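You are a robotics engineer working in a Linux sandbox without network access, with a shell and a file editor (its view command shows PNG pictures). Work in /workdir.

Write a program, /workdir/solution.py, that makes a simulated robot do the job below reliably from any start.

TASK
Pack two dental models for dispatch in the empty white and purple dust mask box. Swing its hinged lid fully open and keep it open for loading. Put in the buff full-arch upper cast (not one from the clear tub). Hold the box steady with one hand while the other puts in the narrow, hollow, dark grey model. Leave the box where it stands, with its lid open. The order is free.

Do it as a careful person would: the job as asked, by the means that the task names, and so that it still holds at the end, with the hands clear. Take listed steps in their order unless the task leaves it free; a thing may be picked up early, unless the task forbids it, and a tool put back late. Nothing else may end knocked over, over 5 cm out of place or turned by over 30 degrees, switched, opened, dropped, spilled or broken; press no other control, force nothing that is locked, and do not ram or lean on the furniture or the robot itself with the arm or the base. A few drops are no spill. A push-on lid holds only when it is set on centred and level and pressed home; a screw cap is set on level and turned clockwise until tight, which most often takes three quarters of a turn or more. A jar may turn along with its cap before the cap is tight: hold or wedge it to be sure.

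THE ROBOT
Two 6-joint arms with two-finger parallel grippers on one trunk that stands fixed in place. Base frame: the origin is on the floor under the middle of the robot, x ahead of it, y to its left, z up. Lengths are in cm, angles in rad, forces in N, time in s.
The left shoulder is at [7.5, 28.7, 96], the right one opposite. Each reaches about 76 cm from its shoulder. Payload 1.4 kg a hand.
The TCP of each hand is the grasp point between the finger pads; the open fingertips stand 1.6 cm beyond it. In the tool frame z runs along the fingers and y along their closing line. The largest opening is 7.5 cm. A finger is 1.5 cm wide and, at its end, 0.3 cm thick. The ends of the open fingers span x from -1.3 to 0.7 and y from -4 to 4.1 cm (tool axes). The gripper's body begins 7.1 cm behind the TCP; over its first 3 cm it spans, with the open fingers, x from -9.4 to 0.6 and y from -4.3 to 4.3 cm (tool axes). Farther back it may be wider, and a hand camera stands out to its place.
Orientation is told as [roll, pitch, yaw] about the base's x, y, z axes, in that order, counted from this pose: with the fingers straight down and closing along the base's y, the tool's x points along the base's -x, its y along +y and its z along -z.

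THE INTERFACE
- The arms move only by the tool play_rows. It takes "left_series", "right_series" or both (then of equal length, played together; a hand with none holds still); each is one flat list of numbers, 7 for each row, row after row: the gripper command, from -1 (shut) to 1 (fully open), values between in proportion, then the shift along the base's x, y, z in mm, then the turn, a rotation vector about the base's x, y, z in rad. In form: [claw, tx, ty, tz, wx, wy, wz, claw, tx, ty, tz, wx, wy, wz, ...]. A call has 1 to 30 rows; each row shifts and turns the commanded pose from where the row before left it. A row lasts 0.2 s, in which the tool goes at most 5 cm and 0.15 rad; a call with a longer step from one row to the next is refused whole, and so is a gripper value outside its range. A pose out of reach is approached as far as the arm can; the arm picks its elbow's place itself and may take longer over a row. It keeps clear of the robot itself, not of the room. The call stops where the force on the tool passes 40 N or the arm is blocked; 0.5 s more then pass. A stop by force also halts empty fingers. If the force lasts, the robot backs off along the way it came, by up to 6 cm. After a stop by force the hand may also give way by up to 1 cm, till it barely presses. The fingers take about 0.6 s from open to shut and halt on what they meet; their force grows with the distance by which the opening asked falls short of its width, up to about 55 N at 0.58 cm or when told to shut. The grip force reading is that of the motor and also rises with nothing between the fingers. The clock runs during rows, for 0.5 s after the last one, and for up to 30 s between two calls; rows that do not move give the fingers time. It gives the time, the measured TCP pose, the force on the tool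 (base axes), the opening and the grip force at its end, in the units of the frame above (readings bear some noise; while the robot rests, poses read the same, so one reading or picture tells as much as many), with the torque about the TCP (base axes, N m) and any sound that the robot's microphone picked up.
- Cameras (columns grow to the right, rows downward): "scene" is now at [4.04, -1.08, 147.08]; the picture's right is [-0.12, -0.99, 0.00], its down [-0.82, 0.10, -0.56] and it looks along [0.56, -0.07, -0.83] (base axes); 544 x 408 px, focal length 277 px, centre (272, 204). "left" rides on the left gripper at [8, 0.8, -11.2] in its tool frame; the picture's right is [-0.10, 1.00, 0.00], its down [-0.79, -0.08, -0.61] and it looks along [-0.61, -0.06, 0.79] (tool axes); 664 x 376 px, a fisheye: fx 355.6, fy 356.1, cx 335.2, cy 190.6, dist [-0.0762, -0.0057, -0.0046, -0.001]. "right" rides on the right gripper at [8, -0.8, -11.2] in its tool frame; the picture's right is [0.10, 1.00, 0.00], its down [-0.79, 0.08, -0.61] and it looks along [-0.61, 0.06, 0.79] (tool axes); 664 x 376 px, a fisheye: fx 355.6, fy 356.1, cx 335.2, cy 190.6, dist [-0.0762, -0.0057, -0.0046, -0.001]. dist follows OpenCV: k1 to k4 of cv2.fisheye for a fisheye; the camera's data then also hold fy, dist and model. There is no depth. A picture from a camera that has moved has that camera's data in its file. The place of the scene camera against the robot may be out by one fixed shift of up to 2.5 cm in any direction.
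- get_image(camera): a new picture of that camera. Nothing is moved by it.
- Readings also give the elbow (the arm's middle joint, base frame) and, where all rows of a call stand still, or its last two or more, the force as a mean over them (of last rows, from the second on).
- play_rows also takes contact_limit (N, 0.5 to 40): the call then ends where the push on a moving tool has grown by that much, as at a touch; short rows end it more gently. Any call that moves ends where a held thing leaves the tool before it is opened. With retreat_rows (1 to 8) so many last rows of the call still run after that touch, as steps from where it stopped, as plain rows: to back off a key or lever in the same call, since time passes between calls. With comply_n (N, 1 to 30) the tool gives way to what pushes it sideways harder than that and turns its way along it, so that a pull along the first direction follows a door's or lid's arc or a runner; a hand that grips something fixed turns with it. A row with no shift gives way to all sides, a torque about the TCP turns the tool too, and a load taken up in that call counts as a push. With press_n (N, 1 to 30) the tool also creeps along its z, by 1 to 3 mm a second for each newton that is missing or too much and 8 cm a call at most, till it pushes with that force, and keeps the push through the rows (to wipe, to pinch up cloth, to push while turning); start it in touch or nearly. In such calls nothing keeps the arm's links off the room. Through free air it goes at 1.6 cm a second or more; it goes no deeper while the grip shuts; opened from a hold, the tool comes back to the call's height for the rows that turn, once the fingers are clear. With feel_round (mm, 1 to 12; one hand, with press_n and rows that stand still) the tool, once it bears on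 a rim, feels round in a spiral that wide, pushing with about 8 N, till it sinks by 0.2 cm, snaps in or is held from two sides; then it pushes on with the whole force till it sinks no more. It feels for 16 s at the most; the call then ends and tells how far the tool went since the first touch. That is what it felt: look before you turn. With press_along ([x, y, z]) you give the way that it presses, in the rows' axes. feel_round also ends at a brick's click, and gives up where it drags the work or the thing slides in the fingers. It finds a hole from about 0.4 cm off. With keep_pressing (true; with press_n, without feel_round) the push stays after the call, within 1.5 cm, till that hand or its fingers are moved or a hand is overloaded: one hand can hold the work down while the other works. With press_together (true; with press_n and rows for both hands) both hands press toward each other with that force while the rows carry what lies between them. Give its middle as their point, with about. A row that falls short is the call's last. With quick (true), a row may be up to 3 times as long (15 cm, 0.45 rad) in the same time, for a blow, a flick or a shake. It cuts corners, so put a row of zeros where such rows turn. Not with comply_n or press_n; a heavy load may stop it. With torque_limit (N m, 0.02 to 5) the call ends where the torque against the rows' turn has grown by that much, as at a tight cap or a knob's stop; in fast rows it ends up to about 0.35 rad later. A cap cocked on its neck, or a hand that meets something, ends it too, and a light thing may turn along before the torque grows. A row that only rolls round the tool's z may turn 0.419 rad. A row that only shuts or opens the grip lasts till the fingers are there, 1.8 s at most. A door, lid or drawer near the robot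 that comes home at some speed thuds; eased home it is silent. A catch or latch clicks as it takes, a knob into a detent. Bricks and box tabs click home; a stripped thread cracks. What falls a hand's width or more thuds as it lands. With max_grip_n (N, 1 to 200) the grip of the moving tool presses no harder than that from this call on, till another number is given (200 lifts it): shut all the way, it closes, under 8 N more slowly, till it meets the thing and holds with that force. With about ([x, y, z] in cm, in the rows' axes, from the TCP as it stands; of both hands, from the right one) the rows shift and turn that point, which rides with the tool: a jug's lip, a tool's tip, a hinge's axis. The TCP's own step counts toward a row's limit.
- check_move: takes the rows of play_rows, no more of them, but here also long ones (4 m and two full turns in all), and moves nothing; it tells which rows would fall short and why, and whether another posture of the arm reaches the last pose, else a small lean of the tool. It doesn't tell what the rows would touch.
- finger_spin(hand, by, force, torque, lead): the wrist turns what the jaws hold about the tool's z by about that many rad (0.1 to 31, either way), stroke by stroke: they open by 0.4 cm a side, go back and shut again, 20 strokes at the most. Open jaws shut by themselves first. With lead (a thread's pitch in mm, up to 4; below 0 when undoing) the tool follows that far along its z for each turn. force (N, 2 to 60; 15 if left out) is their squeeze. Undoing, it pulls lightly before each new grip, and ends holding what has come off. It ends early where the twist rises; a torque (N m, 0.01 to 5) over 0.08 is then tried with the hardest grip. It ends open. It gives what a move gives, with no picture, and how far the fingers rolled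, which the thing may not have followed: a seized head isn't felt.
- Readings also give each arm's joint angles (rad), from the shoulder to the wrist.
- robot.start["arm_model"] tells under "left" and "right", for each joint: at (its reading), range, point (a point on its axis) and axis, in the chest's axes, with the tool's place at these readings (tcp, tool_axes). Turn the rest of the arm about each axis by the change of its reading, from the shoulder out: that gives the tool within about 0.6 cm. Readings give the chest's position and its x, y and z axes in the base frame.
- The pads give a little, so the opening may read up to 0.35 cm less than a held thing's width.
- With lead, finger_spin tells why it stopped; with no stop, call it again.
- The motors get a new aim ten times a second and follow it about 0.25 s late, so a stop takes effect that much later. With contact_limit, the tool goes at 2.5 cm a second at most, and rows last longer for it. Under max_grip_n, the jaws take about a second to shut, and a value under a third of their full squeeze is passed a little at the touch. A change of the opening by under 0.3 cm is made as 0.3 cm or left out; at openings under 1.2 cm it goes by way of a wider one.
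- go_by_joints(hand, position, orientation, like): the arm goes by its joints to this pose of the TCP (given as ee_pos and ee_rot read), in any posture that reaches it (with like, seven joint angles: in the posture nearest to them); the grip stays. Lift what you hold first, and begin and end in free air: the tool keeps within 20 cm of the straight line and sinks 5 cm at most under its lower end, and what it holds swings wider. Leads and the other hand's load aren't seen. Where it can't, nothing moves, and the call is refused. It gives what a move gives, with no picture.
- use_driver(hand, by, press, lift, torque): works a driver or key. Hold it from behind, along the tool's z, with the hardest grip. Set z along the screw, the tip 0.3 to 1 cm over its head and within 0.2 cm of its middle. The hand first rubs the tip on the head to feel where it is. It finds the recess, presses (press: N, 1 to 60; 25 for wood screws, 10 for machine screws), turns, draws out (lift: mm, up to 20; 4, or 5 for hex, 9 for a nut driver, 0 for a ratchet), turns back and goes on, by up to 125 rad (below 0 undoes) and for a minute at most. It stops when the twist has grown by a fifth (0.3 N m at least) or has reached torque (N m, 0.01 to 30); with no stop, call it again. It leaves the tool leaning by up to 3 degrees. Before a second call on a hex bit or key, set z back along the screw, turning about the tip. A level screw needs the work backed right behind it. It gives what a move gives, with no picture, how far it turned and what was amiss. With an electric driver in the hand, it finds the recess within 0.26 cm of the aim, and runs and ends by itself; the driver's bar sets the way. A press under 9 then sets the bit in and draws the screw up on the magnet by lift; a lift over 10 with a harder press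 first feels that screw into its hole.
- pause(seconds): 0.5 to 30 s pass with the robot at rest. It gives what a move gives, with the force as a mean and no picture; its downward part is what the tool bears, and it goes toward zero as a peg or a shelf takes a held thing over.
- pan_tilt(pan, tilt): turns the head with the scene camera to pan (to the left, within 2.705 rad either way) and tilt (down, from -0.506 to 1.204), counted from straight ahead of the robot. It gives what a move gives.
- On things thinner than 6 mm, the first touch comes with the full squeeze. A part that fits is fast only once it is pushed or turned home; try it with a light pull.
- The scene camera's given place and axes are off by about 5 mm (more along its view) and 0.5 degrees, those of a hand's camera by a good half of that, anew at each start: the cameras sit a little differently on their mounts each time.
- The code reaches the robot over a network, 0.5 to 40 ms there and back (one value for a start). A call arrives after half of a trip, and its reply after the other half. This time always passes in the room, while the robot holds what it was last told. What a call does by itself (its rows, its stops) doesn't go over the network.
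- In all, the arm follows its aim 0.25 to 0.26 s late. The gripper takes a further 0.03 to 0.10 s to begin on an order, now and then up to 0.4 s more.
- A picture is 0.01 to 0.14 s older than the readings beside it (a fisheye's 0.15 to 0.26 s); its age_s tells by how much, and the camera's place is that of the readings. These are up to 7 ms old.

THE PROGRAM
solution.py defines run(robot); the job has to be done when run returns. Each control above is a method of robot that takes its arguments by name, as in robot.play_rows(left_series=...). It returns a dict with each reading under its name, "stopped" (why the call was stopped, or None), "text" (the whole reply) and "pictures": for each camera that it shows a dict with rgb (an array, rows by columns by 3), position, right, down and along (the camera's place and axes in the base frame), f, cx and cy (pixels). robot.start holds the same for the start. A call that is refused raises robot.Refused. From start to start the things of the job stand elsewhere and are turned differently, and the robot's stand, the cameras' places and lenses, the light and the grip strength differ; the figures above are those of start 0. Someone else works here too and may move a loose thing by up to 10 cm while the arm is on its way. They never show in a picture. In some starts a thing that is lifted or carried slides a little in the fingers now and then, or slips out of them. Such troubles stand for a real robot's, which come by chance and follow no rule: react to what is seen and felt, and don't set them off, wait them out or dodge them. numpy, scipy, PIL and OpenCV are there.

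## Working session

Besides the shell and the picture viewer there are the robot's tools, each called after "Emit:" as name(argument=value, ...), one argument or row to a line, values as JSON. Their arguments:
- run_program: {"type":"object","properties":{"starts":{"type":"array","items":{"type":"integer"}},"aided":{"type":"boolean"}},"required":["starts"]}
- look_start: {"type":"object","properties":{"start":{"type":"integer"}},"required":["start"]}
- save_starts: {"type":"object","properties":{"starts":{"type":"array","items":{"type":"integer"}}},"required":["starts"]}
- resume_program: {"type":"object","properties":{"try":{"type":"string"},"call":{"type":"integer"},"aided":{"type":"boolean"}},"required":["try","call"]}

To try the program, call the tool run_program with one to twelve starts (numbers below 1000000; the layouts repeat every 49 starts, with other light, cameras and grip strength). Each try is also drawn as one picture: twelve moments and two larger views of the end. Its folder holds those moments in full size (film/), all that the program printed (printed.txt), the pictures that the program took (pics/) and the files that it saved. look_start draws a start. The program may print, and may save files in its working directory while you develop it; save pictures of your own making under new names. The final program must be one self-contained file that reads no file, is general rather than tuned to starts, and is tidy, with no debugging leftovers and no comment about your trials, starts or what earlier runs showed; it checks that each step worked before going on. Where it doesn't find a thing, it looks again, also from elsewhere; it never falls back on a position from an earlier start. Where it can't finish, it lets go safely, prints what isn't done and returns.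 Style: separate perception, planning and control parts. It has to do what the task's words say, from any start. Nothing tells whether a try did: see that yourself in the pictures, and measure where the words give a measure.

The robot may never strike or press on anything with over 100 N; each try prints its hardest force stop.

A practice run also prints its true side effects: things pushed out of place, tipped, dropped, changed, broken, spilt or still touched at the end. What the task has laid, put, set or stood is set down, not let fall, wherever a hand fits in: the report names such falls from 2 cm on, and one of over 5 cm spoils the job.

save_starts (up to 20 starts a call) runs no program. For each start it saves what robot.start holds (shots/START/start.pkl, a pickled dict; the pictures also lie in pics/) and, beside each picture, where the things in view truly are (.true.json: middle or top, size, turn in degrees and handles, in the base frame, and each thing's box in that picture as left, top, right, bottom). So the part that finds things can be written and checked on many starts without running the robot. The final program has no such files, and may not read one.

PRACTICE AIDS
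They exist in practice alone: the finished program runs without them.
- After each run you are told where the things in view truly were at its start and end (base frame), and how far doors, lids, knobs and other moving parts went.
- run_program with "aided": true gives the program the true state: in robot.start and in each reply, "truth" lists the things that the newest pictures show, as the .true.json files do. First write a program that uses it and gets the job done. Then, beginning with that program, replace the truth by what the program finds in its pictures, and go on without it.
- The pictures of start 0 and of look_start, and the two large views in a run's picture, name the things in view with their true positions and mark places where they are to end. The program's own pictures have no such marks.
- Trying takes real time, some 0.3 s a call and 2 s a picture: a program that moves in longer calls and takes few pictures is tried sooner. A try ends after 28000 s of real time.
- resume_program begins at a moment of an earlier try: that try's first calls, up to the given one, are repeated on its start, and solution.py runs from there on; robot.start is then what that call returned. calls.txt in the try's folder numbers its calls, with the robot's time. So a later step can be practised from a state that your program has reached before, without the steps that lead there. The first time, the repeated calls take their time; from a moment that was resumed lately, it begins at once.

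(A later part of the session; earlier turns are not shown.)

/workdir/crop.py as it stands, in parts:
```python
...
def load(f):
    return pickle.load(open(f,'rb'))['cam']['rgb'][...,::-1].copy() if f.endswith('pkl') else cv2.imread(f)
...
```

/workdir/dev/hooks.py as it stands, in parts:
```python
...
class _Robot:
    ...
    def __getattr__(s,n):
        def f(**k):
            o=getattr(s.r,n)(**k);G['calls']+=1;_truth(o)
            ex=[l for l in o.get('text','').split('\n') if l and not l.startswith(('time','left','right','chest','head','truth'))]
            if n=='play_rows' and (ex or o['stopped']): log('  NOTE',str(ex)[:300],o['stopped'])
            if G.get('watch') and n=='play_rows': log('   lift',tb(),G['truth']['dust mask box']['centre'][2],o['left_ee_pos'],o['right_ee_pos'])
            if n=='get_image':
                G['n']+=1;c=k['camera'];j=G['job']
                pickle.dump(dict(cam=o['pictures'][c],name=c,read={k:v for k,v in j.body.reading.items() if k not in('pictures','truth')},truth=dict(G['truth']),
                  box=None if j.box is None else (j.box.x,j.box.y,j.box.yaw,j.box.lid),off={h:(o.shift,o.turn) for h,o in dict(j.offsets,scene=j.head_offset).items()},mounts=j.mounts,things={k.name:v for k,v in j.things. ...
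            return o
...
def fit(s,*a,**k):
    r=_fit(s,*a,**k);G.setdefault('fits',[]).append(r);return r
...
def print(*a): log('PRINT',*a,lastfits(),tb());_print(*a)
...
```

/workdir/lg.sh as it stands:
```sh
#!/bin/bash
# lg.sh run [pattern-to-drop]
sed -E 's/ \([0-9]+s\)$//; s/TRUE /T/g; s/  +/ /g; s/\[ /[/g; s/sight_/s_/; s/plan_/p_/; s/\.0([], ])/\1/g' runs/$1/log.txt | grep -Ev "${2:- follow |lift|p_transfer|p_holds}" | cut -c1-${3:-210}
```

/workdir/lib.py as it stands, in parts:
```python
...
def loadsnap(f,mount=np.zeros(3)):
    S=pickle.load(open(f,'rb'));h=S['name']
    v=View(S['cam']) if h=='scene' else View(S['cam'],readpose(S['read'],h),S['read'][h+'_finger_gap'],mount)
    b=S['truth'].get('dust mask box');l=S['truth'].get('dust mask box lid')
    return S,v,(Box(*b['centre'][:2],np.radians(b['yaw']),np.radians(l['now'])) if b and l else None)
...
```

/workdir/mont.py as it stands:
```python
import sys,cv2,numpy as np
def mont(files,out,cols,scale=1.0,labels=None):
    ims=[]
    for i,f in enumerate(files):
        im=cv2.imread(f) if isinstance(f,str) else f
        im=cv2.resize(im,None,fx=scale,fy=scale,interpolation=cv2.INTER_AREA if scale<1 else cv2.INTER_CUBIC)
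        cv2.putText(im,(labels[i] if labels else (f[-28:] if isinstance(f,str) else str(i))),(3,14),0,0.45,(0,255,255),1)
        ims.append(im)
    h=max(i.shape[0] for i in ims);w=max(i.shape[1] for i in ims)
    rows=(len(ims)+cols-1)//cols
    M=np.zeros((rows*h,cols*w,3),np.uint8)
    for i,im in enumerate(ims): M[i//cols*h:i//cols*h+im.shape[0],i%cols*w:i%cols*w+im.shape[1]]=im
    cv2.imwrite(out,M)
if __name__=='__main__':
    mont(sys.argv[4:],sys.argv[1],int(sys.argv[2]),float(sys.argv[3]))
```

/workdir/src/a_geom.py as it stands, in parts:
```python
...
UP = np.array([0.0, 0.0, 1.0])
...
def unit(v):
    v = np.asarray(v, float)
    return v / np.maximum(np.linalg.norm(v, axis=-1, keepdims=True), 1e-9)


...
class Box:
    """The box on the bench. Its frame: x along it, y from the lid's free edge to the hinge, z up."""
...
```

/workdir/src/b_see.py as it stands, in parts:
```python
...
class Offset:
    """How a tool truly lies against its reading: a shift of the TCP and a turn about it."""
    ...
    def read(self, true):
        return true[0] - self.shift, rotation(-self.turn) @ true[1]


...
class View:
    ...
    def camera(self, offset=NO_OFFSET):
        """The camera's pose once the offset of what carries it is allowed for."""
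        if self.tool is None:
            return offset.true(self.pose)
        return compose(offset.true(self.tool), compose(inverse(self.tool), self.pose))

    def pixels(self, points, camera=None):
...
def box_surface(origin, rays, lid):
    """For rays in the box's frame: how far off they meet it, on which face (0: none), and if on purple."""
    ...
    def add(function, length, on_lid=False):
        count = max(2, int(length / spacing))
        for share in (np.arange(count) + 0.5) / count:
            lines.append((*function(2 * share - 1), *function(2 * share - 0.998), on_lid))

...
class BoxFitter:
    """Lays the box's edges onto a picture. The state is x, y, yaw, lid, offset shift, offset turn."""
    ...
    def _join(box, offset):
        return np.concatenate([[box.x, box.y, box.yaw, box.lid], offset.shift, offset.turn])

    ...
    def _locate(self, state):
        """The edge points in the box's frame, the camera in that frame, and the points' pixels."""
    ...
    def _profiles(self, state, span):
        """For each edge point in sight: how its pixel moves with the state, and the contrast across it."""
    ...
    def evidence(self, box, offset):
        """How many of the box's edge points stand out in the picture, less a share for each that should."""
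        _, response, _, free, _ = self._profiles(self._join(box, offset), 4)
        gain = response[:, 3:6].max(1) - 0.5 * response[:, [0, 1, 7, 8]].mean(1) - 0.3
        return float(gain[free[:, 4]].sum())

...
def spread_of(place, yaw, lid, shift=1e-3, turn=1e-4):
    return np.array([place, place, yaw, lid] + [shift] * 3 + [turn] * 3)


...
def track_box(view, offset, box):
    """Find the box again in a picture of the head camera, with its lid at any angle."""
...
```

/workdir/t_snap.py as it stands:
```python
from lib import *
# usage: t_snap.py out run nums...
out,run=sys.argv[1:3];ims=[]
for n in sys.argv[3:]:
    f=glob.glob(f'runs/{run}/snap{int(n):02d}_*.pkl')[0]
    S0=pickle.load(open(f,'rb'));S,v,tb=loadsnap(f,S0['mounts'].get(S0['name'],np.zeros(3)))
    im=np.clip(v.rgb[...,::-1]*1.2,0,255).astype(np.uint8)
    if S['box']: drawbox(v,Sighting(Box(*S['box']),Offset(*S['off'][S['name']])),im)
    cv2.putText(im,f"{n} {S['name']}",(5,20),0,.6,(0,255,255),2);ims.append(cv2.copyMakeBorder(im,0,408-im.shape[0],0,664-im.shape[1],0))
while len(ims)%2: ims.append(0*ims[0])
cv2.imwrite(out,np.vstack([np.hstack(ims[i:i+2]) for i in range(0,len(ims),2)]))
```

```bash
cd /workdir && cat src/b_see.py
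```

```text
# =====================================================================================
# Perception
# =====================================================================================

@dataclass(frozen=True)
class Offset:
    """How a tool truly lies against its reading: a shift of the TCP and a turn about it."""
    shift: np.ndarray
    turn: np.ndarray

    def true(self, read):
        return read[0] + self.shift, rotation(self.turn) @ read[1]

    def read(self, true):
        return true[0] - self.shift, rotation(-self.turn) @ true[1]


NO_OFFSET = Offset(np.zeros(3), np.zeros(3))


class View:
    """One picture with its camera. A hand's camera also knows the tool's pose as read and its gap.

    own marks the pixels that the robot itself covers; arms are balls round those that may be in the way.
    """

    def __init__(self, picture, tool=None, gap=FULL_GAP, mount=np.zeros(3), arms=()):
        self.pose = (np.asarray(picture["position"], float) + (0 if tool is None else tool[1] @ mount),
                     np.stack([unit(picture[k]) for k in ("right", "down", "along")], 1))
        self.focal = np.array([picture["f"], picture.get("fy", picture["f"])], float)
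        self.bend = np.asarray(picture["dist"], float) if picture.get("model") == "fisheye" else None
        self.centre = np.array([picture["cx"], picture["cy"]], float) - 0.5
        self.tool, self.gap = tool, gap
        self.rgb = np.asarray(picture["rgb"])
        self.shape = self.rgb.shape[:2]
        self.own = self._own_hand() if tool is not None else np.zeros(self.shape, bool)
        for centres, radii in arms:
            self.own |= self._behind(centres, radii)
        self._measure_colours()

    def _measure_colours(self):
        """Lightness, redness and blueness as logarithms against the bright, plain surroundings."""
        smooth = cv2.GaussianBlur(self.rgb.astype(np.float32), (0, 0), 0.7 if self.bend is None else 1.0)
        logs = np.log(smooth + 6)
        value = smooth.mean(2)
        plain = ~self.own & (value > np.percentile(value[~self.own], 45)) & (value < 240)
        if not plain.any():
            plain = ~self.own
        red, blue, light = logs[..., 0] - logs[..., 1], logs[..., 2] - logs[..., 1], np.log(value + 6)
        self.red, self.blue, self.light = (c - np.median(c[plain]) for c in (red, blue, light))
        self.purple = np.clip(np.minimum(self.blue, 3 * (self.red + 0.12)) / 0.45, 0, 1)
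        self.dark = ndimage.binary_opening((self.light < -0.85) & (self.blue < 0.22), iterations=1)

    def _own_hand(self):
        """The pixels that the camera's own hand covers, and those outside the lens's circle."""
        mask = np.zeros(self.shape, np.uint8)
        pieces = [np.array(outline((-9.5, -4.4), (0.9, 4.4), -7.0, 1) + outline((-9.5, -4.4), (0.9, 4.4), -10, 1))]
        for sign in (-1, 1):
            rings = [np.array(outline((low, self.gap / 2), (high, self.gap / 2 + thick), z, 1)) * [1, sign, 1]
                     for z, low, high, thick in FINGER]
            pieces += [np.vstack(pair) for pair in zip(rings, rings[1:])]
        for piece in pieces:
            pixels = self.pixels(carried(self.tool, piece))
            cv2.fillConvexPoly(mask, cv2.convexHull(np.round(pixels).astype(np.int32)), 1)
        rows, columns = np.indices(self.shape)
        rim = np.hypot(columns - self.centre[0], rows - self.centre[1]) > 0.9 * self.focal[0]
        return (cv2.dilate(mask, np.ones((11, 11), np.uint8)) > 0) | rim

    def _behind(self, centres, radii):
        """The pixels that a set of balls covers."""
        rows, columns = np.indices(self.shape)[:, ::2, ::2]
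        toward = centres - self.pose[0]
        grazing = np.sqrt(np.maximum((toward ** 2).sum(1) - radii ** 2, 1))
        covered = (self.rays(np.stack([columns, rows], -1)) @ toward.T > grazing).any(-1)
        return covered.repeat(2, 0).repeat(2, 1)[:self.shape[0], :self.shape[1]]

    def camera(self, offset=NO_OFFSET):
        """The camera's pose once the offset of what carries it is allowed for."""
        if self.tool is None:
            return offset.true(self.pose)
        return compose(offset.true(self.tool), compose(inverse(self.tool), self.pose))

    def pixels(self, points, camera=None):
        position, axes = camera or self.pose
        local = (points - position) @ axes
        if self.bend is None:
            flat = local[..., :2] / np.maximum(local[..., 2:], 1e-3)
        else:
            radius = np.hypot(local[..., 0], local[..., 1]) + 1e-9
            angle = np.arctan2(radius, local[..., 2])
            flat = local[..., :2] * (angle * self._stretch(np.minimum(angle, 1.2)) / radius)[..., None]
        return flat * self.focal + self.centre

    def rays(self, pixels, camera=None):
        flat = (np.asarray(pixels, float) - self.centre) / self.focal
        if self.bend is None:
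            local = unit(np.concatenate([flat, np.ones_like(flat[..., :1])], -1))
        else:
            angle = bent = np.linalg.norm(flat, axis=-1, keepdims=True) + 1e-9
            for _ in range(6):
                angle = bent / self._stretch(np.minimum(angle, 1.2))
            local = np.concatenate([flat / bent * np.sin(angle), np.cos(angle)], -1)
        return local @ (camera or self.pose)[1].T

    def _stretch(self, angle):
        square = angle * angle
        k = self.bend
        return 1 + square * (k[0] + square * (k[1] + square * (k[2] + square * k[3])))

    def on_level(self, pixels, height, camera=None):
        """Where the rays through these pixels meet a level plane."""
        position = (camera or self.pose)[0]
        rays = self.rays(pixels, camera)
        return position + rays * ((height - position[2]) / np.minimum(rays[..., 2], -0.02))[..., None]

    def sample(self, image, pixels, outside=0.0):
        """An image's values at pixel positions of any leading shape."""
        flat = np.clip(pixels.reshape(-1, 2), -9, 9999).astype(np.float32)
        count = len(flat)
        flat = np.concatenate([flat, np.zeros((512 - count % 512, 2), np.float32)]).reshape(-1, 512, 2)
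        values = cv2.remap(np.asarray(image, np.float32), flat, None, cv2.INTER_LINEAR,
                           borderMode=cv2.BORDER_CONSTANT, borderValue=(outside,) * 4)
        return values.reshape((-1,) + image.shape[2:])[:count].reshape(pixels.shape[:-1] + image.shape[2:])


# The outline of a finger as its own camera sees it: tool x, y beyond the pad, z.
FINGER_OUTLINE = np.array([[0.6, 1.9, -4.0], [0.55, 1.57, -3.0], [0.5, 1.2, -2.0], [0.45, 0.89, -1.0], [0.4, 0.72, 0.0],
                           [0.33, 0.58, 1.0], [0.3, 0.48, 1.5], [0.3, 0.3, 1.72], [0.2, 0.12, 1.7], [-0.5, 0.0, 1.55],
                           [-1.35, 0.0, 0.35], [-2.25, 0.0, -1.2]])


def mount_shift(views):
    """How far a hand's camera sits from its told place (tool axes), judged by the open fingers' outline."""
    knots = np.arange(len(FINGER_OUTLINE))
    line = np.stack([np.interp(np.arange(0, knots[-1], 0.2), knots, column) for column in FINGER_OUTLINE.T], 1)
    rng = np.random.default_rng(0)
    shifts = rng.normal(size=(1500, 3)) * 0.3
    for reach in (5, 4, 3, 2.5, 2, 2, 2):
        score = -0.5 * (shifts ** 2).sum(1)
        for view in views:
            for sign in (-1, 1):
                points = (line + [0, view.gap / 2, 0]) * [1, sign, 1]
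                pixels = view.pixels(carried(view.tool, points - shifts[:, None]))
                tangent = unit(np.gradient(pixels, axis=1))
                outward = reach * sign * np.stack([-tangent[..., 1], tangent[..., 0]], -1)
                outward *= np.sign(((pixels - pixels.mean(1, keepdims=True)) * outward).sum())
                contrast = view.sample(view.light, pixels + outward) - view.sample(view.light, pixels - outward)
                score += np.clip(contrast, -0.2, 1.2).sum(1)
        best = shifts[np.argsort(-score)[:30]]
        shifts = np.vstack([best, best.repeat(10, 0) + rng.normal(size=(300, 3)) * 0.015 * reach])
    return best[:10].mean(0)


# ---------------------------------------------------------------- the box

def wall_wave(x):
    """Height of the purple wave along the foot of the long walls."""
    return 1.72 - 0.34 * np.sin(1.5 * np.pi * (x / HALF_LENGTH + 1))


def lid_wave(x):
    """Depth of the purple wave along the lid's free edge."""
    return 2.8 - 0.47 * np.sin(1.5 * np.pi * (x / HALF_LENGTH + 1))


def box_surface(origin, rays, lid):
    """For rays in the box's frame: how far off they meet it, on which face (0: none), and if on purple."""
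    reach = np.full(rays.shape[:-1], np.inf)
    face = np.zeros(rays.shape[:-1], int)
    purple = np.zeros(rays.shape[:-1], bool)
    to_lid = inverse(lid_pose(lid))
    body = (origin, rays, (-HALF_LENGTH, -HALF_WIDTH, 0), (HALF_LENGTH, HALF_WIDTH, RIM))
    cover = (to_lid[0] + to_lid[1] @ origin, rays @ to_lid[1].T, (-HALF_LENGTH, -LID_DEPTH, 0), (HALF_LENGTH, 0, CARD))
    number = 0
    for is_lid, (start, along, low, high) in enumerate((body, cover)):
        for axis in range(3):
            for upper in (0, 1):
                number += 1
                if not is_lid and axis == 2 and upper:
                    continue
                step = along[..., axis]
                distance = ((high if upper else low)[axis] - start[axis]) / np.where(np.abs(step) < 1e-9, 1e-9, step)
                point = start + along * distance[..., None]
                hit = (distance > 0) & (distance < reach)
                for other in {0, 1, 2} - {axis}:
                    hit &= (point[..., other] >= low[other]) & (point[..., other] <= high[other])
                outer = (step < 0) == bool(upper)
                if is_lid:
                    inked = (axis == 2 and bool(upper)) & (point[..., 1] + LID_DEPTH < lid_wave(point[..., 0]))
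                else:
                    inked = (axis == 0) | ((axis == 1) & (point[..., 2] < wall_wave(point[..., 0])))
                reach[hit], face[hit], purple[hit] = distance[hit], number, (inked & outer)[hit]
    return reach, face, purple


@lru_cache(maxsize=None)
def box_edges(spacing):
    """Points along the box's edges and printed lines, a point further along each, and which lie on the lid."""
    lines = []

    def add(function, length, on_lid=False):
        count = max(2, int(length / spacing))
        for share in (np.arange(count) + 0.5) / count:
            lines.append((*function(2 * share - 1), *function(2 * share - 0.998), on_lid))

    for sign in (-1, 1):
        for z in (0, RIM):
            add(lambda t: (t * HALF_LENGTH, sign * HALF_WIDTH, z), 2 * HALF_LENGTH)
            add(lambda t: (sign * HALF_LENGTH, t * HALF_WIDTH, z), 2 * HALF_WIDTH)
        for end in (-1, 1):
            add(lambda t: (end * HALF_LENGTH, sign * HALF_WIDTH, RIM * (t + 1) / 2), RIM)
        add(lambda t: (t * HALF_LENGTH, sign * HALF_WIDTH, wall_wave(t * HALF_LENGTH)), 2 * HALF_LENGTH)
        add(lambda t: (sign * HALF_LENGTH, HALF_WIDTH * (t - 1), CARD), LID_DEPTH, True)
        add(lambda t: (t * HALF_LENGTH, HALF_WIDTH * (sign - 1), CARD), 2 * HALF_LENGTH, True)
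    add(lambda t: (t * HALF_LENGTH, lid_wave(t * HALF_LENGTH) - LID_DEPTH, CARD), 2 * HALF_LENGTH, True)
    lines = np.array(lines, float)
    return lines[:, :3], lines[:, 3:6], lines[:, 6] > 0


@dataclass(frozen=True)
class Sighting:
    """The box as one camera saw it, that camera's offset, and how well the picture bore it out."""
    box: Box
    offset: Offset
    support: float = 0.0
    share: float = 0.0
    doubt: float = np.inf


class BoxFitter:
    """Lays the box's edges onto a picture. The state is x, y, yaw, lid, offset shift, offset turn."""

    def __init__(self, view):
        self.view = view
        self.edges = box_edges(0.45 if view.tool is not None else 0.6)
        blocked = view.own | ndimage.binary_dilation(view.dark, iterations=2 if view.tool is None else 4)
        self.layers = np.dstack([view.light, 1.5 * view.red, 1.5 * view.blue, view.purple])
        self.free = (~blocked).astype(np.float32)

    @staticmethod
    def _join(box, offset):
        return np.concatenate([[box.x, box.y, box.yaw, box.lid], offset.shift, offset.turn])

    @staticmethod
    def _split(state):
        return Box(*state[:4]), Offset(state[4:7], state[7:])

    def _locate(self, state):
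        """The edge points in the box's frame, the camera in that frame, and the points' pixels."""
        box, offset = self._split(state)
        camera = compose(inverse(box.pose), self.view.camera(offset))
        points, ahead, on_lid = self.edges
        both = np.stack([points, ahead])
        both[:, on_lid] = carried(lid_pose(box.lid), both[:, on_lid])
        return both[0], camera, self.view.pixels(both, camera)

    def _profiles(self, state, span):
        """For each edge point in sight: how its pixel moves with the state, and the contrast across it."""
        view = self.view
        points, camera, (pixels, ahead) = self._locate(state)
        tangent = unit(ahead - pixels)
        normal = np.stack([-tangent[:, 1], tangent[:, 0]], 1)
        aside = 1.0 if view.tool is None else 1.8
        probes = np.stack([pixels, pixels - aside * normal, pixels + aside * normal])
        reach, face, purple = box_surface(camera[0], view.rays(probes, camera), state[3])
        distance = np.linalg.norm(points - camera[0], axis=1)
        ink = purple[2].astype(float) - purple[1]
        seen = (reach[0] > distance - 0.35) & ((face[1] != face[2]) | (ink != 0))
        seen &= view.sample(self.free, pixels) > (0.5 if span < 8 else -1)
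        seen &= (np.abs(pixels - view.centre) < view.centre + span / 2).all(1)
        moves = np.stack([((self._locate(state + 1e-3 * step)[2][0] - pixels) * normal).sum(1) * 1e3
                          for step in np.eye(len(state))], 1)[seen]
        across = np.arange(-span - 1, span + 2)
        along = np.array([-1.0, 0, 1]) * (1 if view.tool is None else 2.5)
        grid = (pixels[seen, None, None] + across[:, None, None] * normal[seen, None, None]
                + along[:, None] * tangent[seen, None, None])
        colours = view.sample(self.layers, grid).mean(2)
        free = view.sample(self.free, grid).min(2) > 0.99
        free = free[:, 2:] & free[:, :-2]
        change = colours[:, 2:] - colours[:, :-2]
        plain = np.linalg.norm(change[..., :3], axis=-1)
        inked = np.maximum(change[..., 3] * ink[seen, None], 0)
        faint = 0.06 if view.tool is None else 0.03
        plain, inked = plain ** 2 / (plain ** 2 + faint ** 2), inked / (inked + 0.12)
        is_ink = (ink[seen] != 0)[:, None]
        response = np.where(is_ink, 0.35 * plain + 1.25 * inked, 0.8 * plain * (np.abs(change[..., 3]) < 0.15))
        steep = np.where(is_ink, np.abs(change[..., 3]), 0) + np.linalg.norm(change[..., :3], axis=-1)
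        return moves, response * free, steep * free, free, is_ink[:, 0]

    def _search(self, state, prior, spread, span, scale, rng):
        """A wide search over small motions of all the edges at once."""
        moves, response, _, free, _ = self._profiles(state, span)
        if len(moves) < 10:
            return [state]
        response = np.where(free, response, 0.2)
        rows = np.arange(len(moves))
        steps = rng.normal(size=(3000, len(state))) * spread * scale
        steps[0] = 0
        for blur in (span / 7, span / 11, span / 18, span / 30):
            table = ndimage.maximum_filter1d(response, 1 + 2 * int(blur / 2), axis=1)
            table = np.pad(ndimage.gaussian_filter1d(table, max(blur / 2, 0.7), axis=1), ((0, 0), (1, 1)), constant_values=0.1)
            for _ in range(2):
                columns = np.clip(np.round(steps @ moves.T).astype(int) + span + 1, 0, 2 * span + 2)
                score = table[rows, columns].sum(1) - 0.8 * (((state + steps - prior) / spread) ** 2).sum(1)
                best = steps[np.argsort(-score)[:60]]
                picks = rng.integers(0, len(best), (3, 700))
                steps = np.vstack([best, best[picks[0]] + 0.55 * (best[picks[1]] - best[picks[2]])])
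        return [state + best[0]]

    def _polish(self, state, prior, spread, span):
        """One weighted least-squares step onto the nearest strong edges."""
        moves, response, steep, free, is_ink = self._profiles(state, span)
        information = np.diag(spread ** -2.0)
        if len(moves) < 10:
            return state, information, 0.0, 0.0
        across = np.arange(-span, span + 1)
        rows = np.arange(len(moves))
        peak = np.argmax(response * np.sqrt(steep) * np.exp(-(across / span) ** 2), 1).clip(1, 2 * span - 1)
        before, at, after = (steep[rows, peak + k] for k in (-1, 0, 1))
        shift = across[peak] + np.clip((after - before) / np.maximum(2 * (2 * at - before - after), 1e-6), -0.5, 0.5)
        strength = response[rows, peak] * (free[rows, peak - 1] & free[rows, peak + 1])
        step = np.zeros(len(state))
        for width in (span, span / 2, span / 3, span / 3):
            weight = 0.15 * strength ** 2 / (1 + ((shift - moves @ step) / width) ** 2) ** 2
            total = information + moves.T @ (moves * weight[:, None])
            step = np.linalg.solve(total, moves.T @ (weight * shift) + information @ (prior - state))
        agreeing = strength * (np.abs(shift - moves @ step) < 1.3)
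        return state + step, total, agreeing.sum(), agreeing.sum() / np.where(is_ink, 1.3, 0.7).sum()

    def fit(self, box, offset, spread, tries=2):
        """The best sighting near a guess; spread holds the guess's doubt for each part of the state."""
        prior = self._join(box, offset)
        spread = np.asarray(spread, float)
        rng = np.random.default_rng(0)
        spans = (56, 24, 10) if self.view.tool is not None else (10,)
        best = None
        for attempt in range(tries + 1):
            state = prior.copy()
            for stage, span in enumerate(spans if attempt else spans[-1:]):
                scale = 1.2 * span / spans[0]
                state = self._search(state, prior, spread, span, scale, rng)[0]
            for span in (5, 4, 3, 3):
                state, information, support, share = self._polish(state, prior, spread, span)
            merit = support * share - (((state - prior) / spread) ** 2).sum()
            if best is None or merit > best[0]:
                best = merit, state, information, support, share
        _, state, information, support, share = best
        return Sighting(*self._split(state), support, share, self._doubt(state, information))

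    def evidence(self, box, offset):
        """How many of the box's edge points stand out in the picture, less a share for each that should."""
        _, response, _, free, _ = self._profiles(self._join(box, offset), 4)
        gain = response[:, 3:6].max(1) - 0.5 * response[:, [0, 1, 7, 8]].mean(1) - 0.3
        return float(gain[free[:, 4]].sum())

    def _doubt(self, state, information):
        """The largest standard deviation of the fingertips' place against the box."""
        if self.view.tool is None:
            return float(np.sqrt(np.linalg.inv(information)[[0, 1], [0, 1]].max()))

        def tip(values):
            box, offset = self._split(values)
            return tip_of(compose(inverse(box.pose), offset.true(self.view.tool)))

        slope = np.stack([(tip(state + 1e-3 * step) - tip(state)) * 1e3 for step in np.eye(len(state))], 1)
        return float(np.sqrt(np.linalg.eigvalsh(slope @ np.linalg.solve(information, slope.T))[-1]))


def spread_of(place, yaw, lid, shift=1e-3, turn=1e-4):
    return np.array([place, place, yaw, lid] + [shift] * 3 + [turn] * 3)


def ink_match(view, box, offset, span):
    """Slide the box's purple print over the picture: how well it matches at best, and the box there."""
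    camera = view.camera(offset)
    middle = np.round(view.pixels(box.middle + 2 * UP, camera)).astype(int)
    half = int(16 * view.focal[0] / np.linalg.norm(box.middle - camera[0]))
    steps = np.arange(-half, half + 1)
    grid = np.stack(np.meshgrid(steps, steps), -1) + middle
    local = compose(inverse(box.pose), camera)
    _, face, purple = box_surface(local[0], view.rays(grid, local), box.lid)
    ink = cv2.GaussianBlur(purple.astype(np.float32), (0, 0), 1.2)
    near = cv2.dilate((face > 0).astype(np.float32), np.ones((13, 13), np.uint8))
    steps = np.arange(-half - span, half + span + 1)
    seen = view.sample(cv2.GaussianBlur(view.purple, (0, 0), 0.9), np.stack(np.meshgrid(steps, steps), -1) + middle)
    match = 2 * cv2.matchTemplate(seen, ink, cv2.TM_CCORR)
    match /= cv2.matchTemplate(seen ** 2, near, cv2.TM_CCORR) + (ink ** 2).sum() + 5
    _, score, _, corner = cv2.minMaxLoc(match)
    height = box.middle[2] + 2
    shift = view.on_level(middle + np.array(corner) - span, height, camera) - view.on_level(middle, height, camera)
    return score, replace(box, x=box.x + shift[0], y=box.y + shift[1])


def search_box(view, offset, lids, yaws=np.arange(0, 2 * np.pi, np.pi / 18)):
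    """Look for the box all over a picture of the head camera, with its lid near one of the given angles."""
    camera = view.camera(offset)
    mass = cv2.GaussianBlur(ndimage.minimum_filter(view.purple * (view.light > -1.9), 2) ** 2, (0, 0), 7)
    rows, columns = np.indices(view.shape)
    spots = view.on_level(np.stack([columns, rows], -1), BENCH_Z + RIM / 2, camera)
    mass[np.hypot(spots[..., 0] - 55, spots[..., 1]) > 45] = 0
    x, y, _ = spots[np.unravel_index(np.argmax(mass), mass.shape)]
    guesses = [ink_match(view, Box(x, y, yaw, lid), offset, 36) for yaw in yaws for lid in lids]
    guesses = sorted(guesses, key=lambda guess: -guess[0])[:6]
    fitter = BoxFitter(view)
    found = []
    for _, guess in guesses:
        guess = ink_match(view, guess, offset, 6)[1]
        sighting = fitter.fit(guess, offset, spread_of(0.8, 0.1, 0.25 if len(lids) > 1 else 0.02), tries=1)
        found.append((ink_match(view, sighting.box, offset, 1)[0] + sighting.share, sighting))
    merit, sighting = max(found, key=lambda pair: pair[0])
    return sighting if merit > 0.9 else None


def track_box(view, offset, box):
    """Find the box again in a picture of the head camera, with its lid at any angle."""
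    fitter = BoxFitter(view)
    lids = np.linspace(0, LID_STOP, 12)
    sightings = [fitter.fit(replace(box, lid=lid), offset, spread_of(0.7, 0.08, 0.08), 1) for lid in lids]
    best = max(sightings, key=lambda sighting: fitter.evidence(sighting.box, offset))
    return best if best.share > 0.55 and ink_match(view, best.box, offset, 1)[0] > 0.5 else None


def align_hands(views, box):
    """A sighting for each hand of the one box, either way round, that fits both hands' pictures best."""
    fitters = {side: BoxFitter(view) for side, view in views.items()}
    results = []
    for turn in (0.0, np.pi):
        guess = replace(box, yaw=wrapped(box.yaw + turn))
        alone = {side: fitter.fit(guess, NO_OFFSET, spread_of(1.4, 0.05, 0.002, 0.6, 0.045), 3)
                 for side, fitter in fitters.items()}
        weights = [sighting.support ** 2 + 1 for sighting in alone.values()]
        guess = Box(*np.average([(s.box.x, s.box.y, s.box.yaw) for s in alone.values()], 0, weights))
        both = {side: fitter.fit(guess, alone[side].offset, spread_of(0.01, 0.001, 0.002, 0.8, 0.04), 3)
                for side, fitter in fitters.items()}
        merit = sum(sighting.support * sighting.share for sighting in both.values())
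        results.append((merit, both))
    return max(results, key=lambda result: result[0])[1]
```

```bash
cd /workdir && cat > t_lid.py <<'E'
from lib import *
run=sys.argv[1];ims=[]
for n in sys.argv[2:]:
    f=glob.glob(f'runs/{run}/snap{int(n):02d}_*.pkl')[0]
    S,v,tb=loadsnap(f);off=Offset(*S['off']['scene']);box=Box(*S['box']);F=BoxFitter(v)
    sg=[F.fit(replace(box,lid=l),off,spread_of(.7,.08,.08),1) for l in np.radians([90,100,110])]
    for s in sg: print(n,f"{np.degrees(s.box.lid):.1f} {s.box.x:.2f} {s.box.y:.2f} sup {s.support:.0f} sh {s.share:.2f} ev {F.evidence(s.box,off):.1f}")
    c=np.round(v.pixels(box.middle+3*UP,v.camera(off))).astype(int);K=6;w=45
    for s in [None]+sg[1:]:
        im=cv2.resize(np.ascontiguousarray(v.rgb[c[1]-w:c[1]+w,c[0]-w:c[0]+w,::-1]),None,fx=K,fy=K,interpolation=cv2.INTER_CUBIC)
        if s:
            P,cam,(px,_)=F._locate(F._join(s.box,s.offset));r=box_surface(cam[0],unit(P-cam[0]),s.box.lid)[0]
            for p in px[r>np.linalg.norm(P-cam[0],axis=1)-.35]: cv2.circle(im,tuple(int(x) for x in (p-c+w+.5)*K),1,(0,255,0),-1)
        ims.append(im)
cv2.imwrite('v/a.png',np.vstack([np.hstack(ims[i:i+3]) for i in range(0,len(ims),3)]))
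E
python t_lid.py 016_start0 11
```

```text
11 100.8 63.46 -4.42 sup 217 sh 0.79 ev 82.6
11 102.2 63.51 -4.36 sup 222 sh 0.87 ev 86.1
11 109.6 63.50 -4.37 sup 202 sh 0.90 ev 85.5
```

View /workdir/v/a.png

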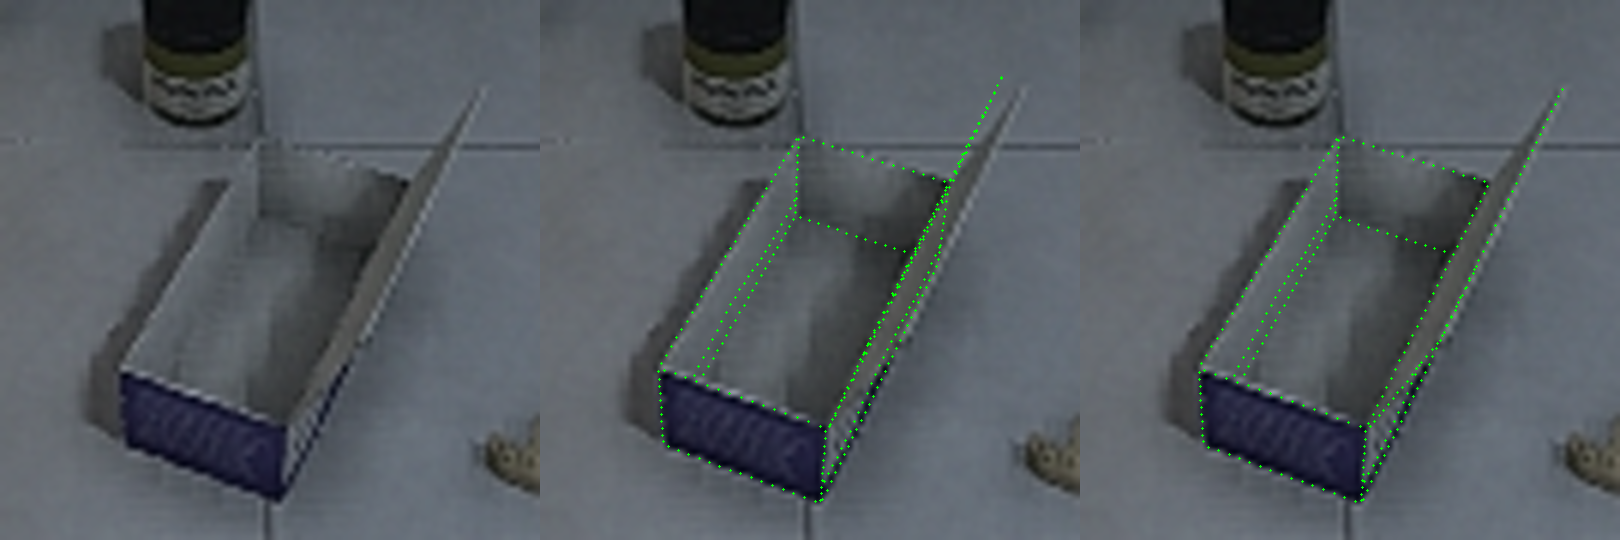

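```bash
cd /workdir && python - <<'E'
p='src/b_see.py';s=open(p).read()
s=s.replace("return moves, response * free, steep * free, free, is_ink[:, 0]","return moves, response * free, steep * free, free, is_ink[:, 0], pixels[seen]")
s=s.replace("moves, response, _, free, _ = self._profiles(state, span)","moves, response, _, free, _, _ = self._profiles(state, span)")
s=s.replace("moves, response, steep, free, is_ink = self._profiles(state, span)","moves, response, steep, free, is_ink, _ = self._profiles(state, span)")
s=s.replace('''        """How many of the box's edge points stand out in the picture, less a share for each that should."""
        _, response, _, free, _ = self._profiles(self._join(box, offset), 4)
        gain = response[:, 3:6].max(1) - 0.5 * response[:, [0, 1, 7, 8]].mean(1) - 0.3
        return float(gain[free[:, 4]].sum())
''','''        """How much of the box's edges stands out in the picture, less a share for all that should."""
        _, response, _, free, _, pixels = self._profiles(self._join(box, offset), 4)
        gain = response[:, 3:6].max(1) - 0.5 * response[:, [0, 1, 7, 8]].mean(1) - 0.3
        overlap = np.exp(-((pixels[:, None] - pixels) ** 2).sum(-1) / 6).sum(1)
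        return float((gain / overlap)[free[:, 4]].sum())
''')
open(p,'w').write(s)
E
cat > t_lid2.py <<'E'
from lib import *
from multiprocessing import Pool
def one(f):
    S,v,tb=loadsnap(f);off=Offset(*S['off']['scene']);s=track_box(v,off,Box(*S['box']))
    return f"{f[5:-10].replace('start','').replace('snap','')} {np.degrees(tb.lid):.0f}:"+(f"{np.degrees(s.box.lid-tb.lid):+.0f}" if s else 'None')
F=[];seen=set()
for f in sorted(glob.glob('runs/01[2-9]*/snap*_scene.pkl')+glob.glob('runs/0[2-9]*/snap*_scene.pkl')):
    S=pickle.load(open(f,'rb'));l=S['truth'].get('dust mask box lid')
    if not l or not S['box'] or not np.any(S['off']['scene'][0]): continue
    if abs(S['read']['left_ee_pos'][1]-48)>3 or abs(S['read']['right_ee_pos'][1]+48)>3: continue
    k=(f.split('/')[1],round(l['now']/5))
    if k not in seen: seen.add(k);F.append(f)
print(' | '.join(Pool(2).map(one,F,1)))
E
export OMP_NUM_THREADS=1 OPENBLAS_NUM_THREADS=1; time python t_lid2.py; python t_snap.py v/a.png 016_start2 2 3 6 7
```

```text
014_1/07 31:+0 | 014_1/09 110:+2 | 014_22/07 44:-9 | 014_22/10 106:-2 | 014_22/36 109:-1 | 014_3/07 44:+4 | 014_3/10 110:-0 | 016_0/07 40:+3 | 016_0/09 110:-0 | 016_2/13 -0:+2 | 016_22/07 45:-9 | 016_22/09 110:-3 | 016_8/07 44:+2 | 016_8/10 110:+0
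real	0m6.246s
user	0m11.586s
sys	0m0.202s
```

View /workdir/v/a.png

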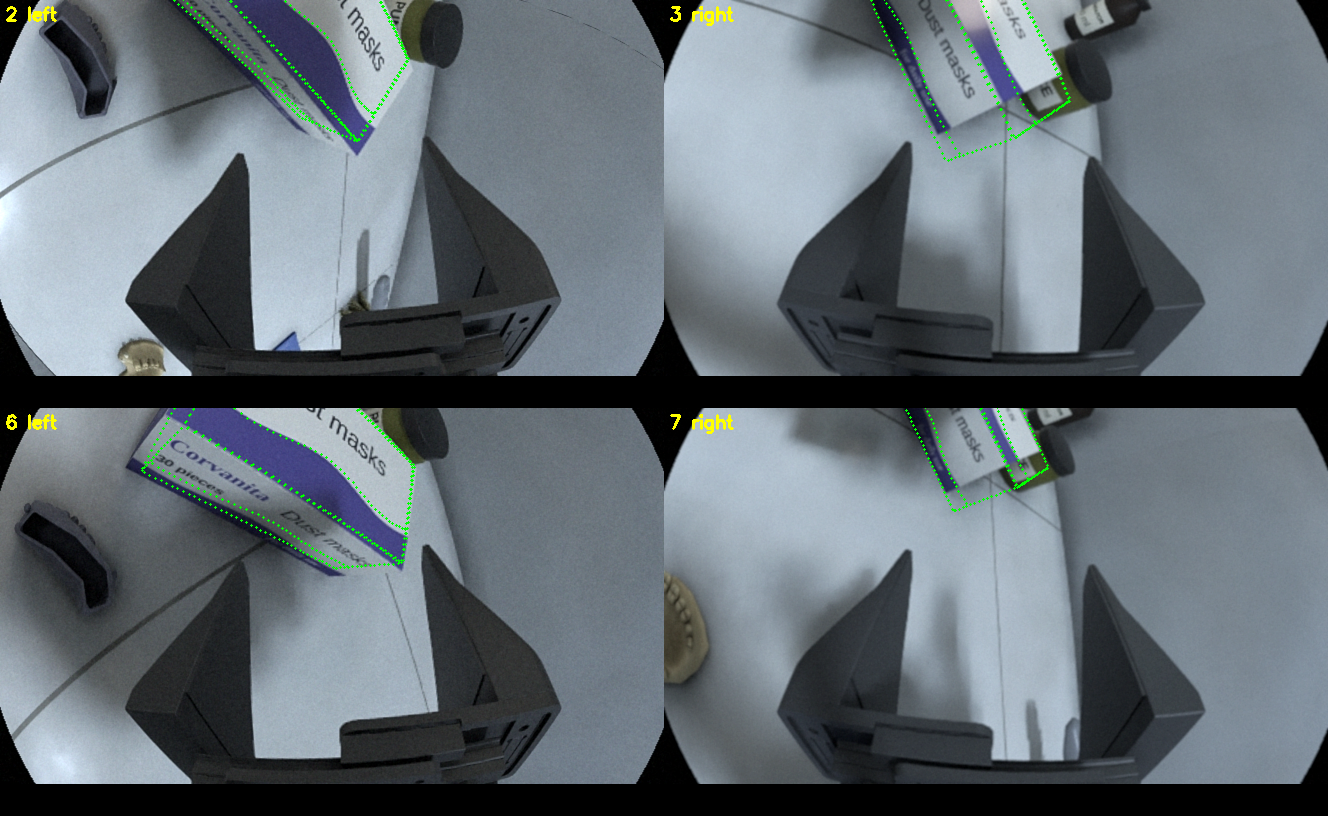

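```bash
cd /workdir && ./lg.sh 016_start8 " follow |lift|p_holds|p_transfer" 175 | head -42; echo; ./lg.sh 016_start22 " follow |lift|p_holds|p_transfer|survey|p_roles" 175 | tail -n +9 | head -40
```

```text
[10] calibrate box 50.5 2 51 lid 0 T[50.7, 1.8] 53 t0 lid -0 L[0.7 0.59 -0.17][-0.4 4.9 1.4] R[-0.67 -0.88 -0.85][-5.6 1.2 4. ] H[0.04 -0.35 -1.09] <363 1.03 d0.01 l0> <361 1.
[10] p_crack 0.00 ang 41 [1.8 4.6] b15 [1.4 -4.6] b17
[13] s_box #5 l box 50.5 2 51 lid 0 T[50.7, 1.8] 53 t0 lid -0 [0.05 0.99 0.03][0.4 6.1 0.6] <251 0.96 d0.06 l-1>
[15] s_box #6 r box 50.5 2 51 lid 0 T[50.7, 1.8] 53 t0 lid -0 [-0.29 -1.62 -1.69][-5.3 1.7 3. ] <163 0.94 d0.10 l-1>
[24] bear_on -1.2 l [-0.58 0.26 -0.14] r [0.72 -0.48 0.09]
[29] survey #7 box 50.9 2 55 lid 46 T[51.1, 1.8] 55 t0 lid 44.1 <300 1.01 d0.07 l46> <299 1.00 d0.08 l49> b[52.2 -26.5 75.3] -113 up1 d[34.8 18.6 75.3] 166 up1 | T[51.9, -26.5
[29] p_stroke r 0.00 ->117
[32] s_box #9 r box 50.9 2 55 lid 46 T[51.1, 1.8] 55 t0 lid 44.1 [-0.35 -1.51 -1.57][-5.3 1.6 3.2] <250 0.90 d0.09 l46> <96 0.61 d0.19 l45>
[39] survey #10 box 50.9 2 55 lid 110 T[51.1, 1.8] 55 t0 lid 110 <264 0.81 d0.08 l110> <233 0.70 d0.08 l101> b[52.2 -26.5 75.3] -113 up1 d[34.9 18.7 75.3] 167 up1 | T[51.9, -2
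[39] p_roles dark model l 1.2 pinch 0.1
[39] p_roles buff cast r 1.9 
[42] s_thing #11 r True [51.1 -29.5 75.3] -107 up1 T[51.9, -26.5, 75.4] -104 t0
[44] s_thing #12 r True [45.8 -26.3 75.3] -119 up1 T[45.8, -24.2, 75.4] -104 t0
[46] s_thing #13 r True [45.4 -25.9 75.3] -111 up1 T[45.8, -24.2, 75.4] -104 t0
[51] descend r [0.1 0. 0.2] [0.2 0. 0.3] [-0.2 -0. -0.2] [-0.1 -0. 0. ] [-0. 0. -0.]
[52] set_gap r gap 5.1 F 26.4
[53] NOTE ['stopped in row 2 (right hand): the held thing left the tool; the commanded pose is now the measured one'] stopped in row 2 (right hand): the held thing left the to
[53] PRINT Setback: a move was stopped: stopped in row 2 (right hand): the held thing left the tool; the commanded pose is now the measured one T[51.1, 1.8] 55 t0 lid 110.0
[60] survey #14 box 50.9 2 55 lid 110 T[51.1, 1.8] 55 t0 lid 110 <263 0.80 d0.08 l110> <236 0.71 d0.08 l100> d[34.9 18.6 75.3] 165 up1 b[45.4 -25.7 75.3] -99 up1 | T[45.2, -25
[60] p_roles dark model l 1 pinch 0.0
[60] p_roles buff cast r 1.7 
[63] s_thing #15 r True [44.8 -27. 75.3] -101 up1 T[45.2, -25.8, 75.4] -93 t0
[65] s_thing #16 r True [44.6 -27.7 75.3] -103 up1 T[45.2, -25.8, 75.4] -93 t0
[70] descend r [0.2 0.1 0.3] [0. 0. 0.1] [0. 0. 0.1] [-0.2 -0.1 -0.1] [0.1 0. -0. ]
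[71] set_gap r gap 5.02 F 29.0
[75] s_box #18 r box 50.9 2 55 lid 110 T[51.1, 1.8] 55 t0 lid 110 [-0.35 -1.51 -1.57][-5.3 1.6 3.2] <185 0.74 d0.09 l110> <57 0.28 d0.21 l110>
[81] descend r [0. 0. -0.2] [-0. -0. 0.1] [-0.1 -0. -0.4] [0.1 0.1 0.6] [-0. 0.1 0. ] [-0. 0.1 0. ]
[84] s_in_box #19 r True T[48.5, -1.4, 75.8] -132 t0 T[51.1, 1.8] 55 t0 lid 110.0
[86] s_in_box #20 r False T[48.5, -1.4, 75.8] -132 t0 T[51.1, 1.8] 55 t0 lid 110.0
[88] survey #21 box 50.9 2.1 55 lid 110 T[51.1, 1.8] 55 t0 lid 110 <250 0.75 d0.08 l110> <224 0.68 d0.09 l101> d[34.9 18.7 75.3] 167 up1 b[48.2 -2.2 75.3] -136 up1 | T[48.5, -
[88] p_roles dark model l 0.6 pinch 0.0
[92] s_box #23 r box 50.9 2.1 55 lid 110 T[51.1, 1.8] 55 t0 lid 110 [-0.35 -1.51 -1.57][-5.3 1.6 3.2] <177 0.64 d0.11 l110> <80 0.46 d0.17 l110>
[96] descend r [-0.1 -0. -0.2] [-0. -0.1 0. ] [0. 0. -0.1] [-0. 0. 0.2]
[97] set_gap r gap 0.27 F 7.6
[98] steady T[50.8, 2.1] 57 t0 lid 110.0
[102] s_thing #24 l True [33.9 16.6 75.3] 76 up1 T[35.1, 18.4, 75.4] 166 t0
[105] s_thing #25 l True [30.7 21.3 75.6] -5 up0.3 T[35.1, 18.4, 75.4] 166 t0
[107] s_thing #26 l False T[35.1, 18.4, 75.4] 166 t0
[107] PRINT Setback: the dark model is not where it was T[50.8, 2.2] 58 t0 lid 110.0
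[112] survey #27 box 50.6 2.4 58 lid 110 T[50.8, 2.2] 58 t0 lid 110 <242 0.73 d0.08 l110> <243 0.73 d0.08 l109> b[48.1 -2. 75.3] -133 up1 d[34.9 18.8 75.3] 169 up1 | T[48.3, -
[112] p_roles dark model l 0.6 pinch 0.0
[115] s_box #29 r box 50.6 2.4 58 lid 110 T[50.8, 2.2] 58 t0 lid 110 [-0.35 -1.51 -1.57][-5.3 1.6 3.2] <182 0.65 d0.10 l110> <69 0.39 d0.16 l110>

[48] s_box #10 l box 64.7 7.6 165 lid 106 T[64.4, 7.4] 165 t0 lid 110 [0.32 0.4 0.33][-1. 0.1 0.1] <140 0.73 d0.17 l106>
[56] p_stroke l 0.00 ->117
[58] s_box #12 l box 64.7 7.6 165 lid 107 T[64.4, 7.4] 165 t0 lid 110 [0.46 0.39 0.01][-1. -0.6 1. ] <149 0.80 d0.15 l107>
[69] s_thing #14 l True [50.5 -11.5 75.3] 125 up1 T[50, -11.7, 75.4] 122 t0
[71] s_thing #15 l True [50.4 -11.1 75.3] 123 up1 T[50, -11.7, 75.4] 122 t0
[76] descend l [-0.1 -0. -0.1] [0.1 0. 0.1] [-0.2 -0. 0. ] [-0.1 0.1 -0.3] [0.2 -0.2 0.3]
[77] set_gap l gap 1.2 F 27.7
[77] PRINT Setback: the fingers did not shut well on the buff cast T[64.3, 7.4] 165 t0 lid 110.0
[85] s_thing #17 l True [54.3 -11.9 75.3] 149 up1 T[53.5, -12.1, 75.4] 148 t0
[87] s_thing #18 l True [54. -12.2 75.3] 148 up1 T[53.5, -12.1, 75.4] 148 t0
[92] descend l [0.1 0.3 0.1] [-0.2 0. -0.2] [0.1 -0.1 0.1] [0.2 0. 0.3] [-0.2 0. -0.3]
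[93] set_gap l gap 5.44 F 27.9
[96] s_box #19 l box 64.6 7.6 165 lid 106 T[64.3, 7.4] 165 t0 lid 110 [0.21 0.16 0.06][-0.9 -0.1 0.5] <137 0.74 d0.12 l106>
[100] NOTE ['stopped in row 4 (left hand): the held thing left the tool; the commanded pose is now the measured one'] stopped in row 4 (left hand): the held thing left the too
[100] descend l [0.2 -0.1 0.2] [-0.1 0. -0. ] [-0. 0. -0.1]
[100] PRINT Setback: a move was stopped: stopped in row 4 (left hand): the held thing left the tool; the commanded pose is now the measured one T[64.4, 7.2] 165 t0 lid 109.7
[112] s_in_box #21 l True T[65.2, 5.7, 75.8] 80 t0 T[64.4, 7.2] 165 t0 lid 109.7
[118] s_box #23 r box 64.7 7.4 165 lid 105 T[64.4, 7.2] 165 t0 lid 109.7 [0.97 -0.33 -0.94][3.5 1.7 -0.7] <293 0.95 d0.05 l105>
[121] descend r [0.3 -0.2 0.1] [-0.2 0.1 -0. ] [0. -0.1 -0.1]
[125] bear_on -0.6 r [0.16 0.1 0.63]
[125] steady T[64.4, 7.2] 165 t0 lid 109.8
[128] s_thing #24 l True [48.7 27.5 75.3] 177 up1 T[48.5, 27.4, 75.4] 176 t0
[131] s_thing #25 l True [48.9 27.5 75.3] 174 up1 T[48.5, 27.4, 75.4] 176 t0
[136] descend l [-0.1 0. -0.1] [0.1 0. 0.1] [-0.1 0. -0. ] [-0.1 -0. -0. ] [-0. -0.2 -0.3]
[137] set_gap l gap 2.37 F 20.1
[141] s_box #26 l box 64.5 6.9 166 lid 106 T[64.4, 7.2] 165 t0 lid 109.8 [0.3 0.3 0.03][-0.9 -0.1 0.5] <102 0.83 d0.28 l106>
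[147] descend l [-0.3 0. -0.4] [-0. -0.1 0.4] [-0.1 0.1 -0.4] [0.1 -0. 0.2] [-0. 0. 0.4] [0.6 -0.1 1.3]
[150] s_in_box #27 l False T[69.1, 5.1, 76.7] -100 t49 T[64.4, 7.1] 165 t0 lid 109.8
[154] s_in_box #28 l True T[69.1, 5.1, 76.7] -100 t49 T[64.4, 7.1] 165 t0 lid 109.8
[158] p_stroke l 0.00 ->117
[161] s_box #30 l box 64.7 7.2 164 lid 104 T[64.4, 7.1] 165 t0 lid 109.8 [0.61 0.6 0.06][-1.3 -0.2 -0.1] <122 0.77 d0.19 l104>
[169] END 515.0
```

```bash
cd /workdir && ls runs/011_start28 | tr '\n' ' '; cat t_h2.py | head -30; python - <<'E'
import pickle,glob
f=sorted(glob.glob('/workdir/runs/011_start28/snap*.pkl'))[3];S=pickle.load(open(f,'rb'));print(f,S.keys(),S['read'].keys())
S=pickle.load(open('/workdir/shots/0/start.pkl','rb'));print(S['arm_model'].keys());print(S['arm_model']['left'])
E
```

```text
calls.txt film film.png log.pkl pics printed.txt snap01_scene.pkl snap02_left_box.pkl snap03_left_box.pkl snap04_left_box.pkl snap05_left_box.pkl snap06_left_box.pkl snap07_left_box.pkl snap08_left_box.pkl snap09_left_box.pkl snap10_left_box.pkl snap11_left_box.pkl snap12_left_obj.pkl snap13_left_obj.pkl snap14_left_obj.pkl snap15_left_obj.pkl snap16_left_obj.pkl snap17_left_obj.pkl snap18_left_obj.pkl snap19_left_obj.pkl snap20_left_obj.pkl snap21_left_obj.pkl snap22_right_box.pkl snap23_right_box.pkl snap24_right_box.pkl snap25_right_box.pkl snap26_right_box.pkl snap27_right_box.pkl snap28_right_box.pkl snap29_right_box.pkl snap30_right_box.pkl snap31_right_box.pkl snap32_right_obj.pkl snap33_right_obj.pkl snap34_right_obj.pkl snap35_right_obj.pkl snap36_right_obj.pkl snap37_right_obj.pkl snap38_right_obj.pkl snap39_right_obj.pkl snap40_right_obj.pkl snap41_right_obj.pkl solution.py from t_th import *
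ims=[];raw=[]
for run,s in (('012_start1',1),('012_start7',7)):
    S,v,b=loadsnap(f'runs/{run}/snap01_scene.pkl');S2=pickle.load(open(glob.glob(f'runs/{run}/snap04*')[0],'rb'))
    t=Top(v,Offset(*S2['off']['scene']),Box(*S2['box']),armsof(S['read']),(22,-62),(98,66),.2);F=[];T=layout(s)[1]
    for sh in (CAST,MODEL):
        fs=t.finds(sh);F+=[(sh,f) for f in fs[:3]];print(s,sh.name,T[NAMES[sh]]['centre'],[(f.pose[0][:2].round().tolist(),round(f.fit,2),round(t.alone(sh,f),2)) for f in fs[:6]])
    ims.append(topim(t,F))
    raw.append(np.ascontiguousarray(np.uint8(v.sample(v.rgb,v.pixels(t.places,v.camera(Offset(*S2['off']['scene'])))))[::-1,::-1,::-1].transpose(1,0,2)))
mont(ims+raw,'v/a.png',2,1)
/workdir/runs/011_start28/snap04_left_box.pkl dict_keys(['cam', 'name', 'read', 'truth']) dict_keys(['stopped', 'text', 'time', 'left_ee_pos', 'left_ee_rot', 'left_ft_force', 'left_torque', 'left_finger_gap', 'left_grasp_force', 'left_joint angles', 'left_elbow', 'right_ee_pos', 'right_ee_rot', 'right_ft_force', 'right_torque', 'right_finger_gap', 'right_grasp_force', 'right_joint angles', 'right_elbow', "left joints allow a turn about the tool's z of", 'chest position', 'chest axes', 'head pan, tilt', 'truth'])
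dict_keys(['left', 'right'])
{'at': [0.68522, 0.13579, 0.0, 1.47777, 1.54165, 1.57027, 0.6812], 'range': [[-2.58309, 3.01942], [-1.53589, 2.05949], [0.0, 0.0], [0.03491, 3.05433], [-1.53589, 1.53589], [0.03491, 3.10669], [-2.05949, 2.05949]], 'point': [[6.0, 30.0, -4.09], [7.55, 28.73, 0.0], [7.55, 28.73, 0.0], [10.31, 26.47, 26.16], [29.46, 10.82, 31.1], [32.45, 8.39, 23.65], [29.35, 10.92, 20.18]], 'axis': [[0.0, 0.0, -1.0], [0.6328, 0.7743, 0.0], [0.0, 0.0, 0.0], [0.6328, 0.7743, 0.0], [0.6328, 0.7743, 0.0], [0.7742, -0.6327, -0.0137], [0.011, -0.0082, 0.9999]], 'slides': [False, False, False, False, False, False, False], 'tcp': [24.81, 11.04, 7.13], 'tool_axes': [[-0.9999, 0.0039, 0.011], [0.004, 1.0, 0.0082], [-0.011, 0.0082, -0.9999]]}
```

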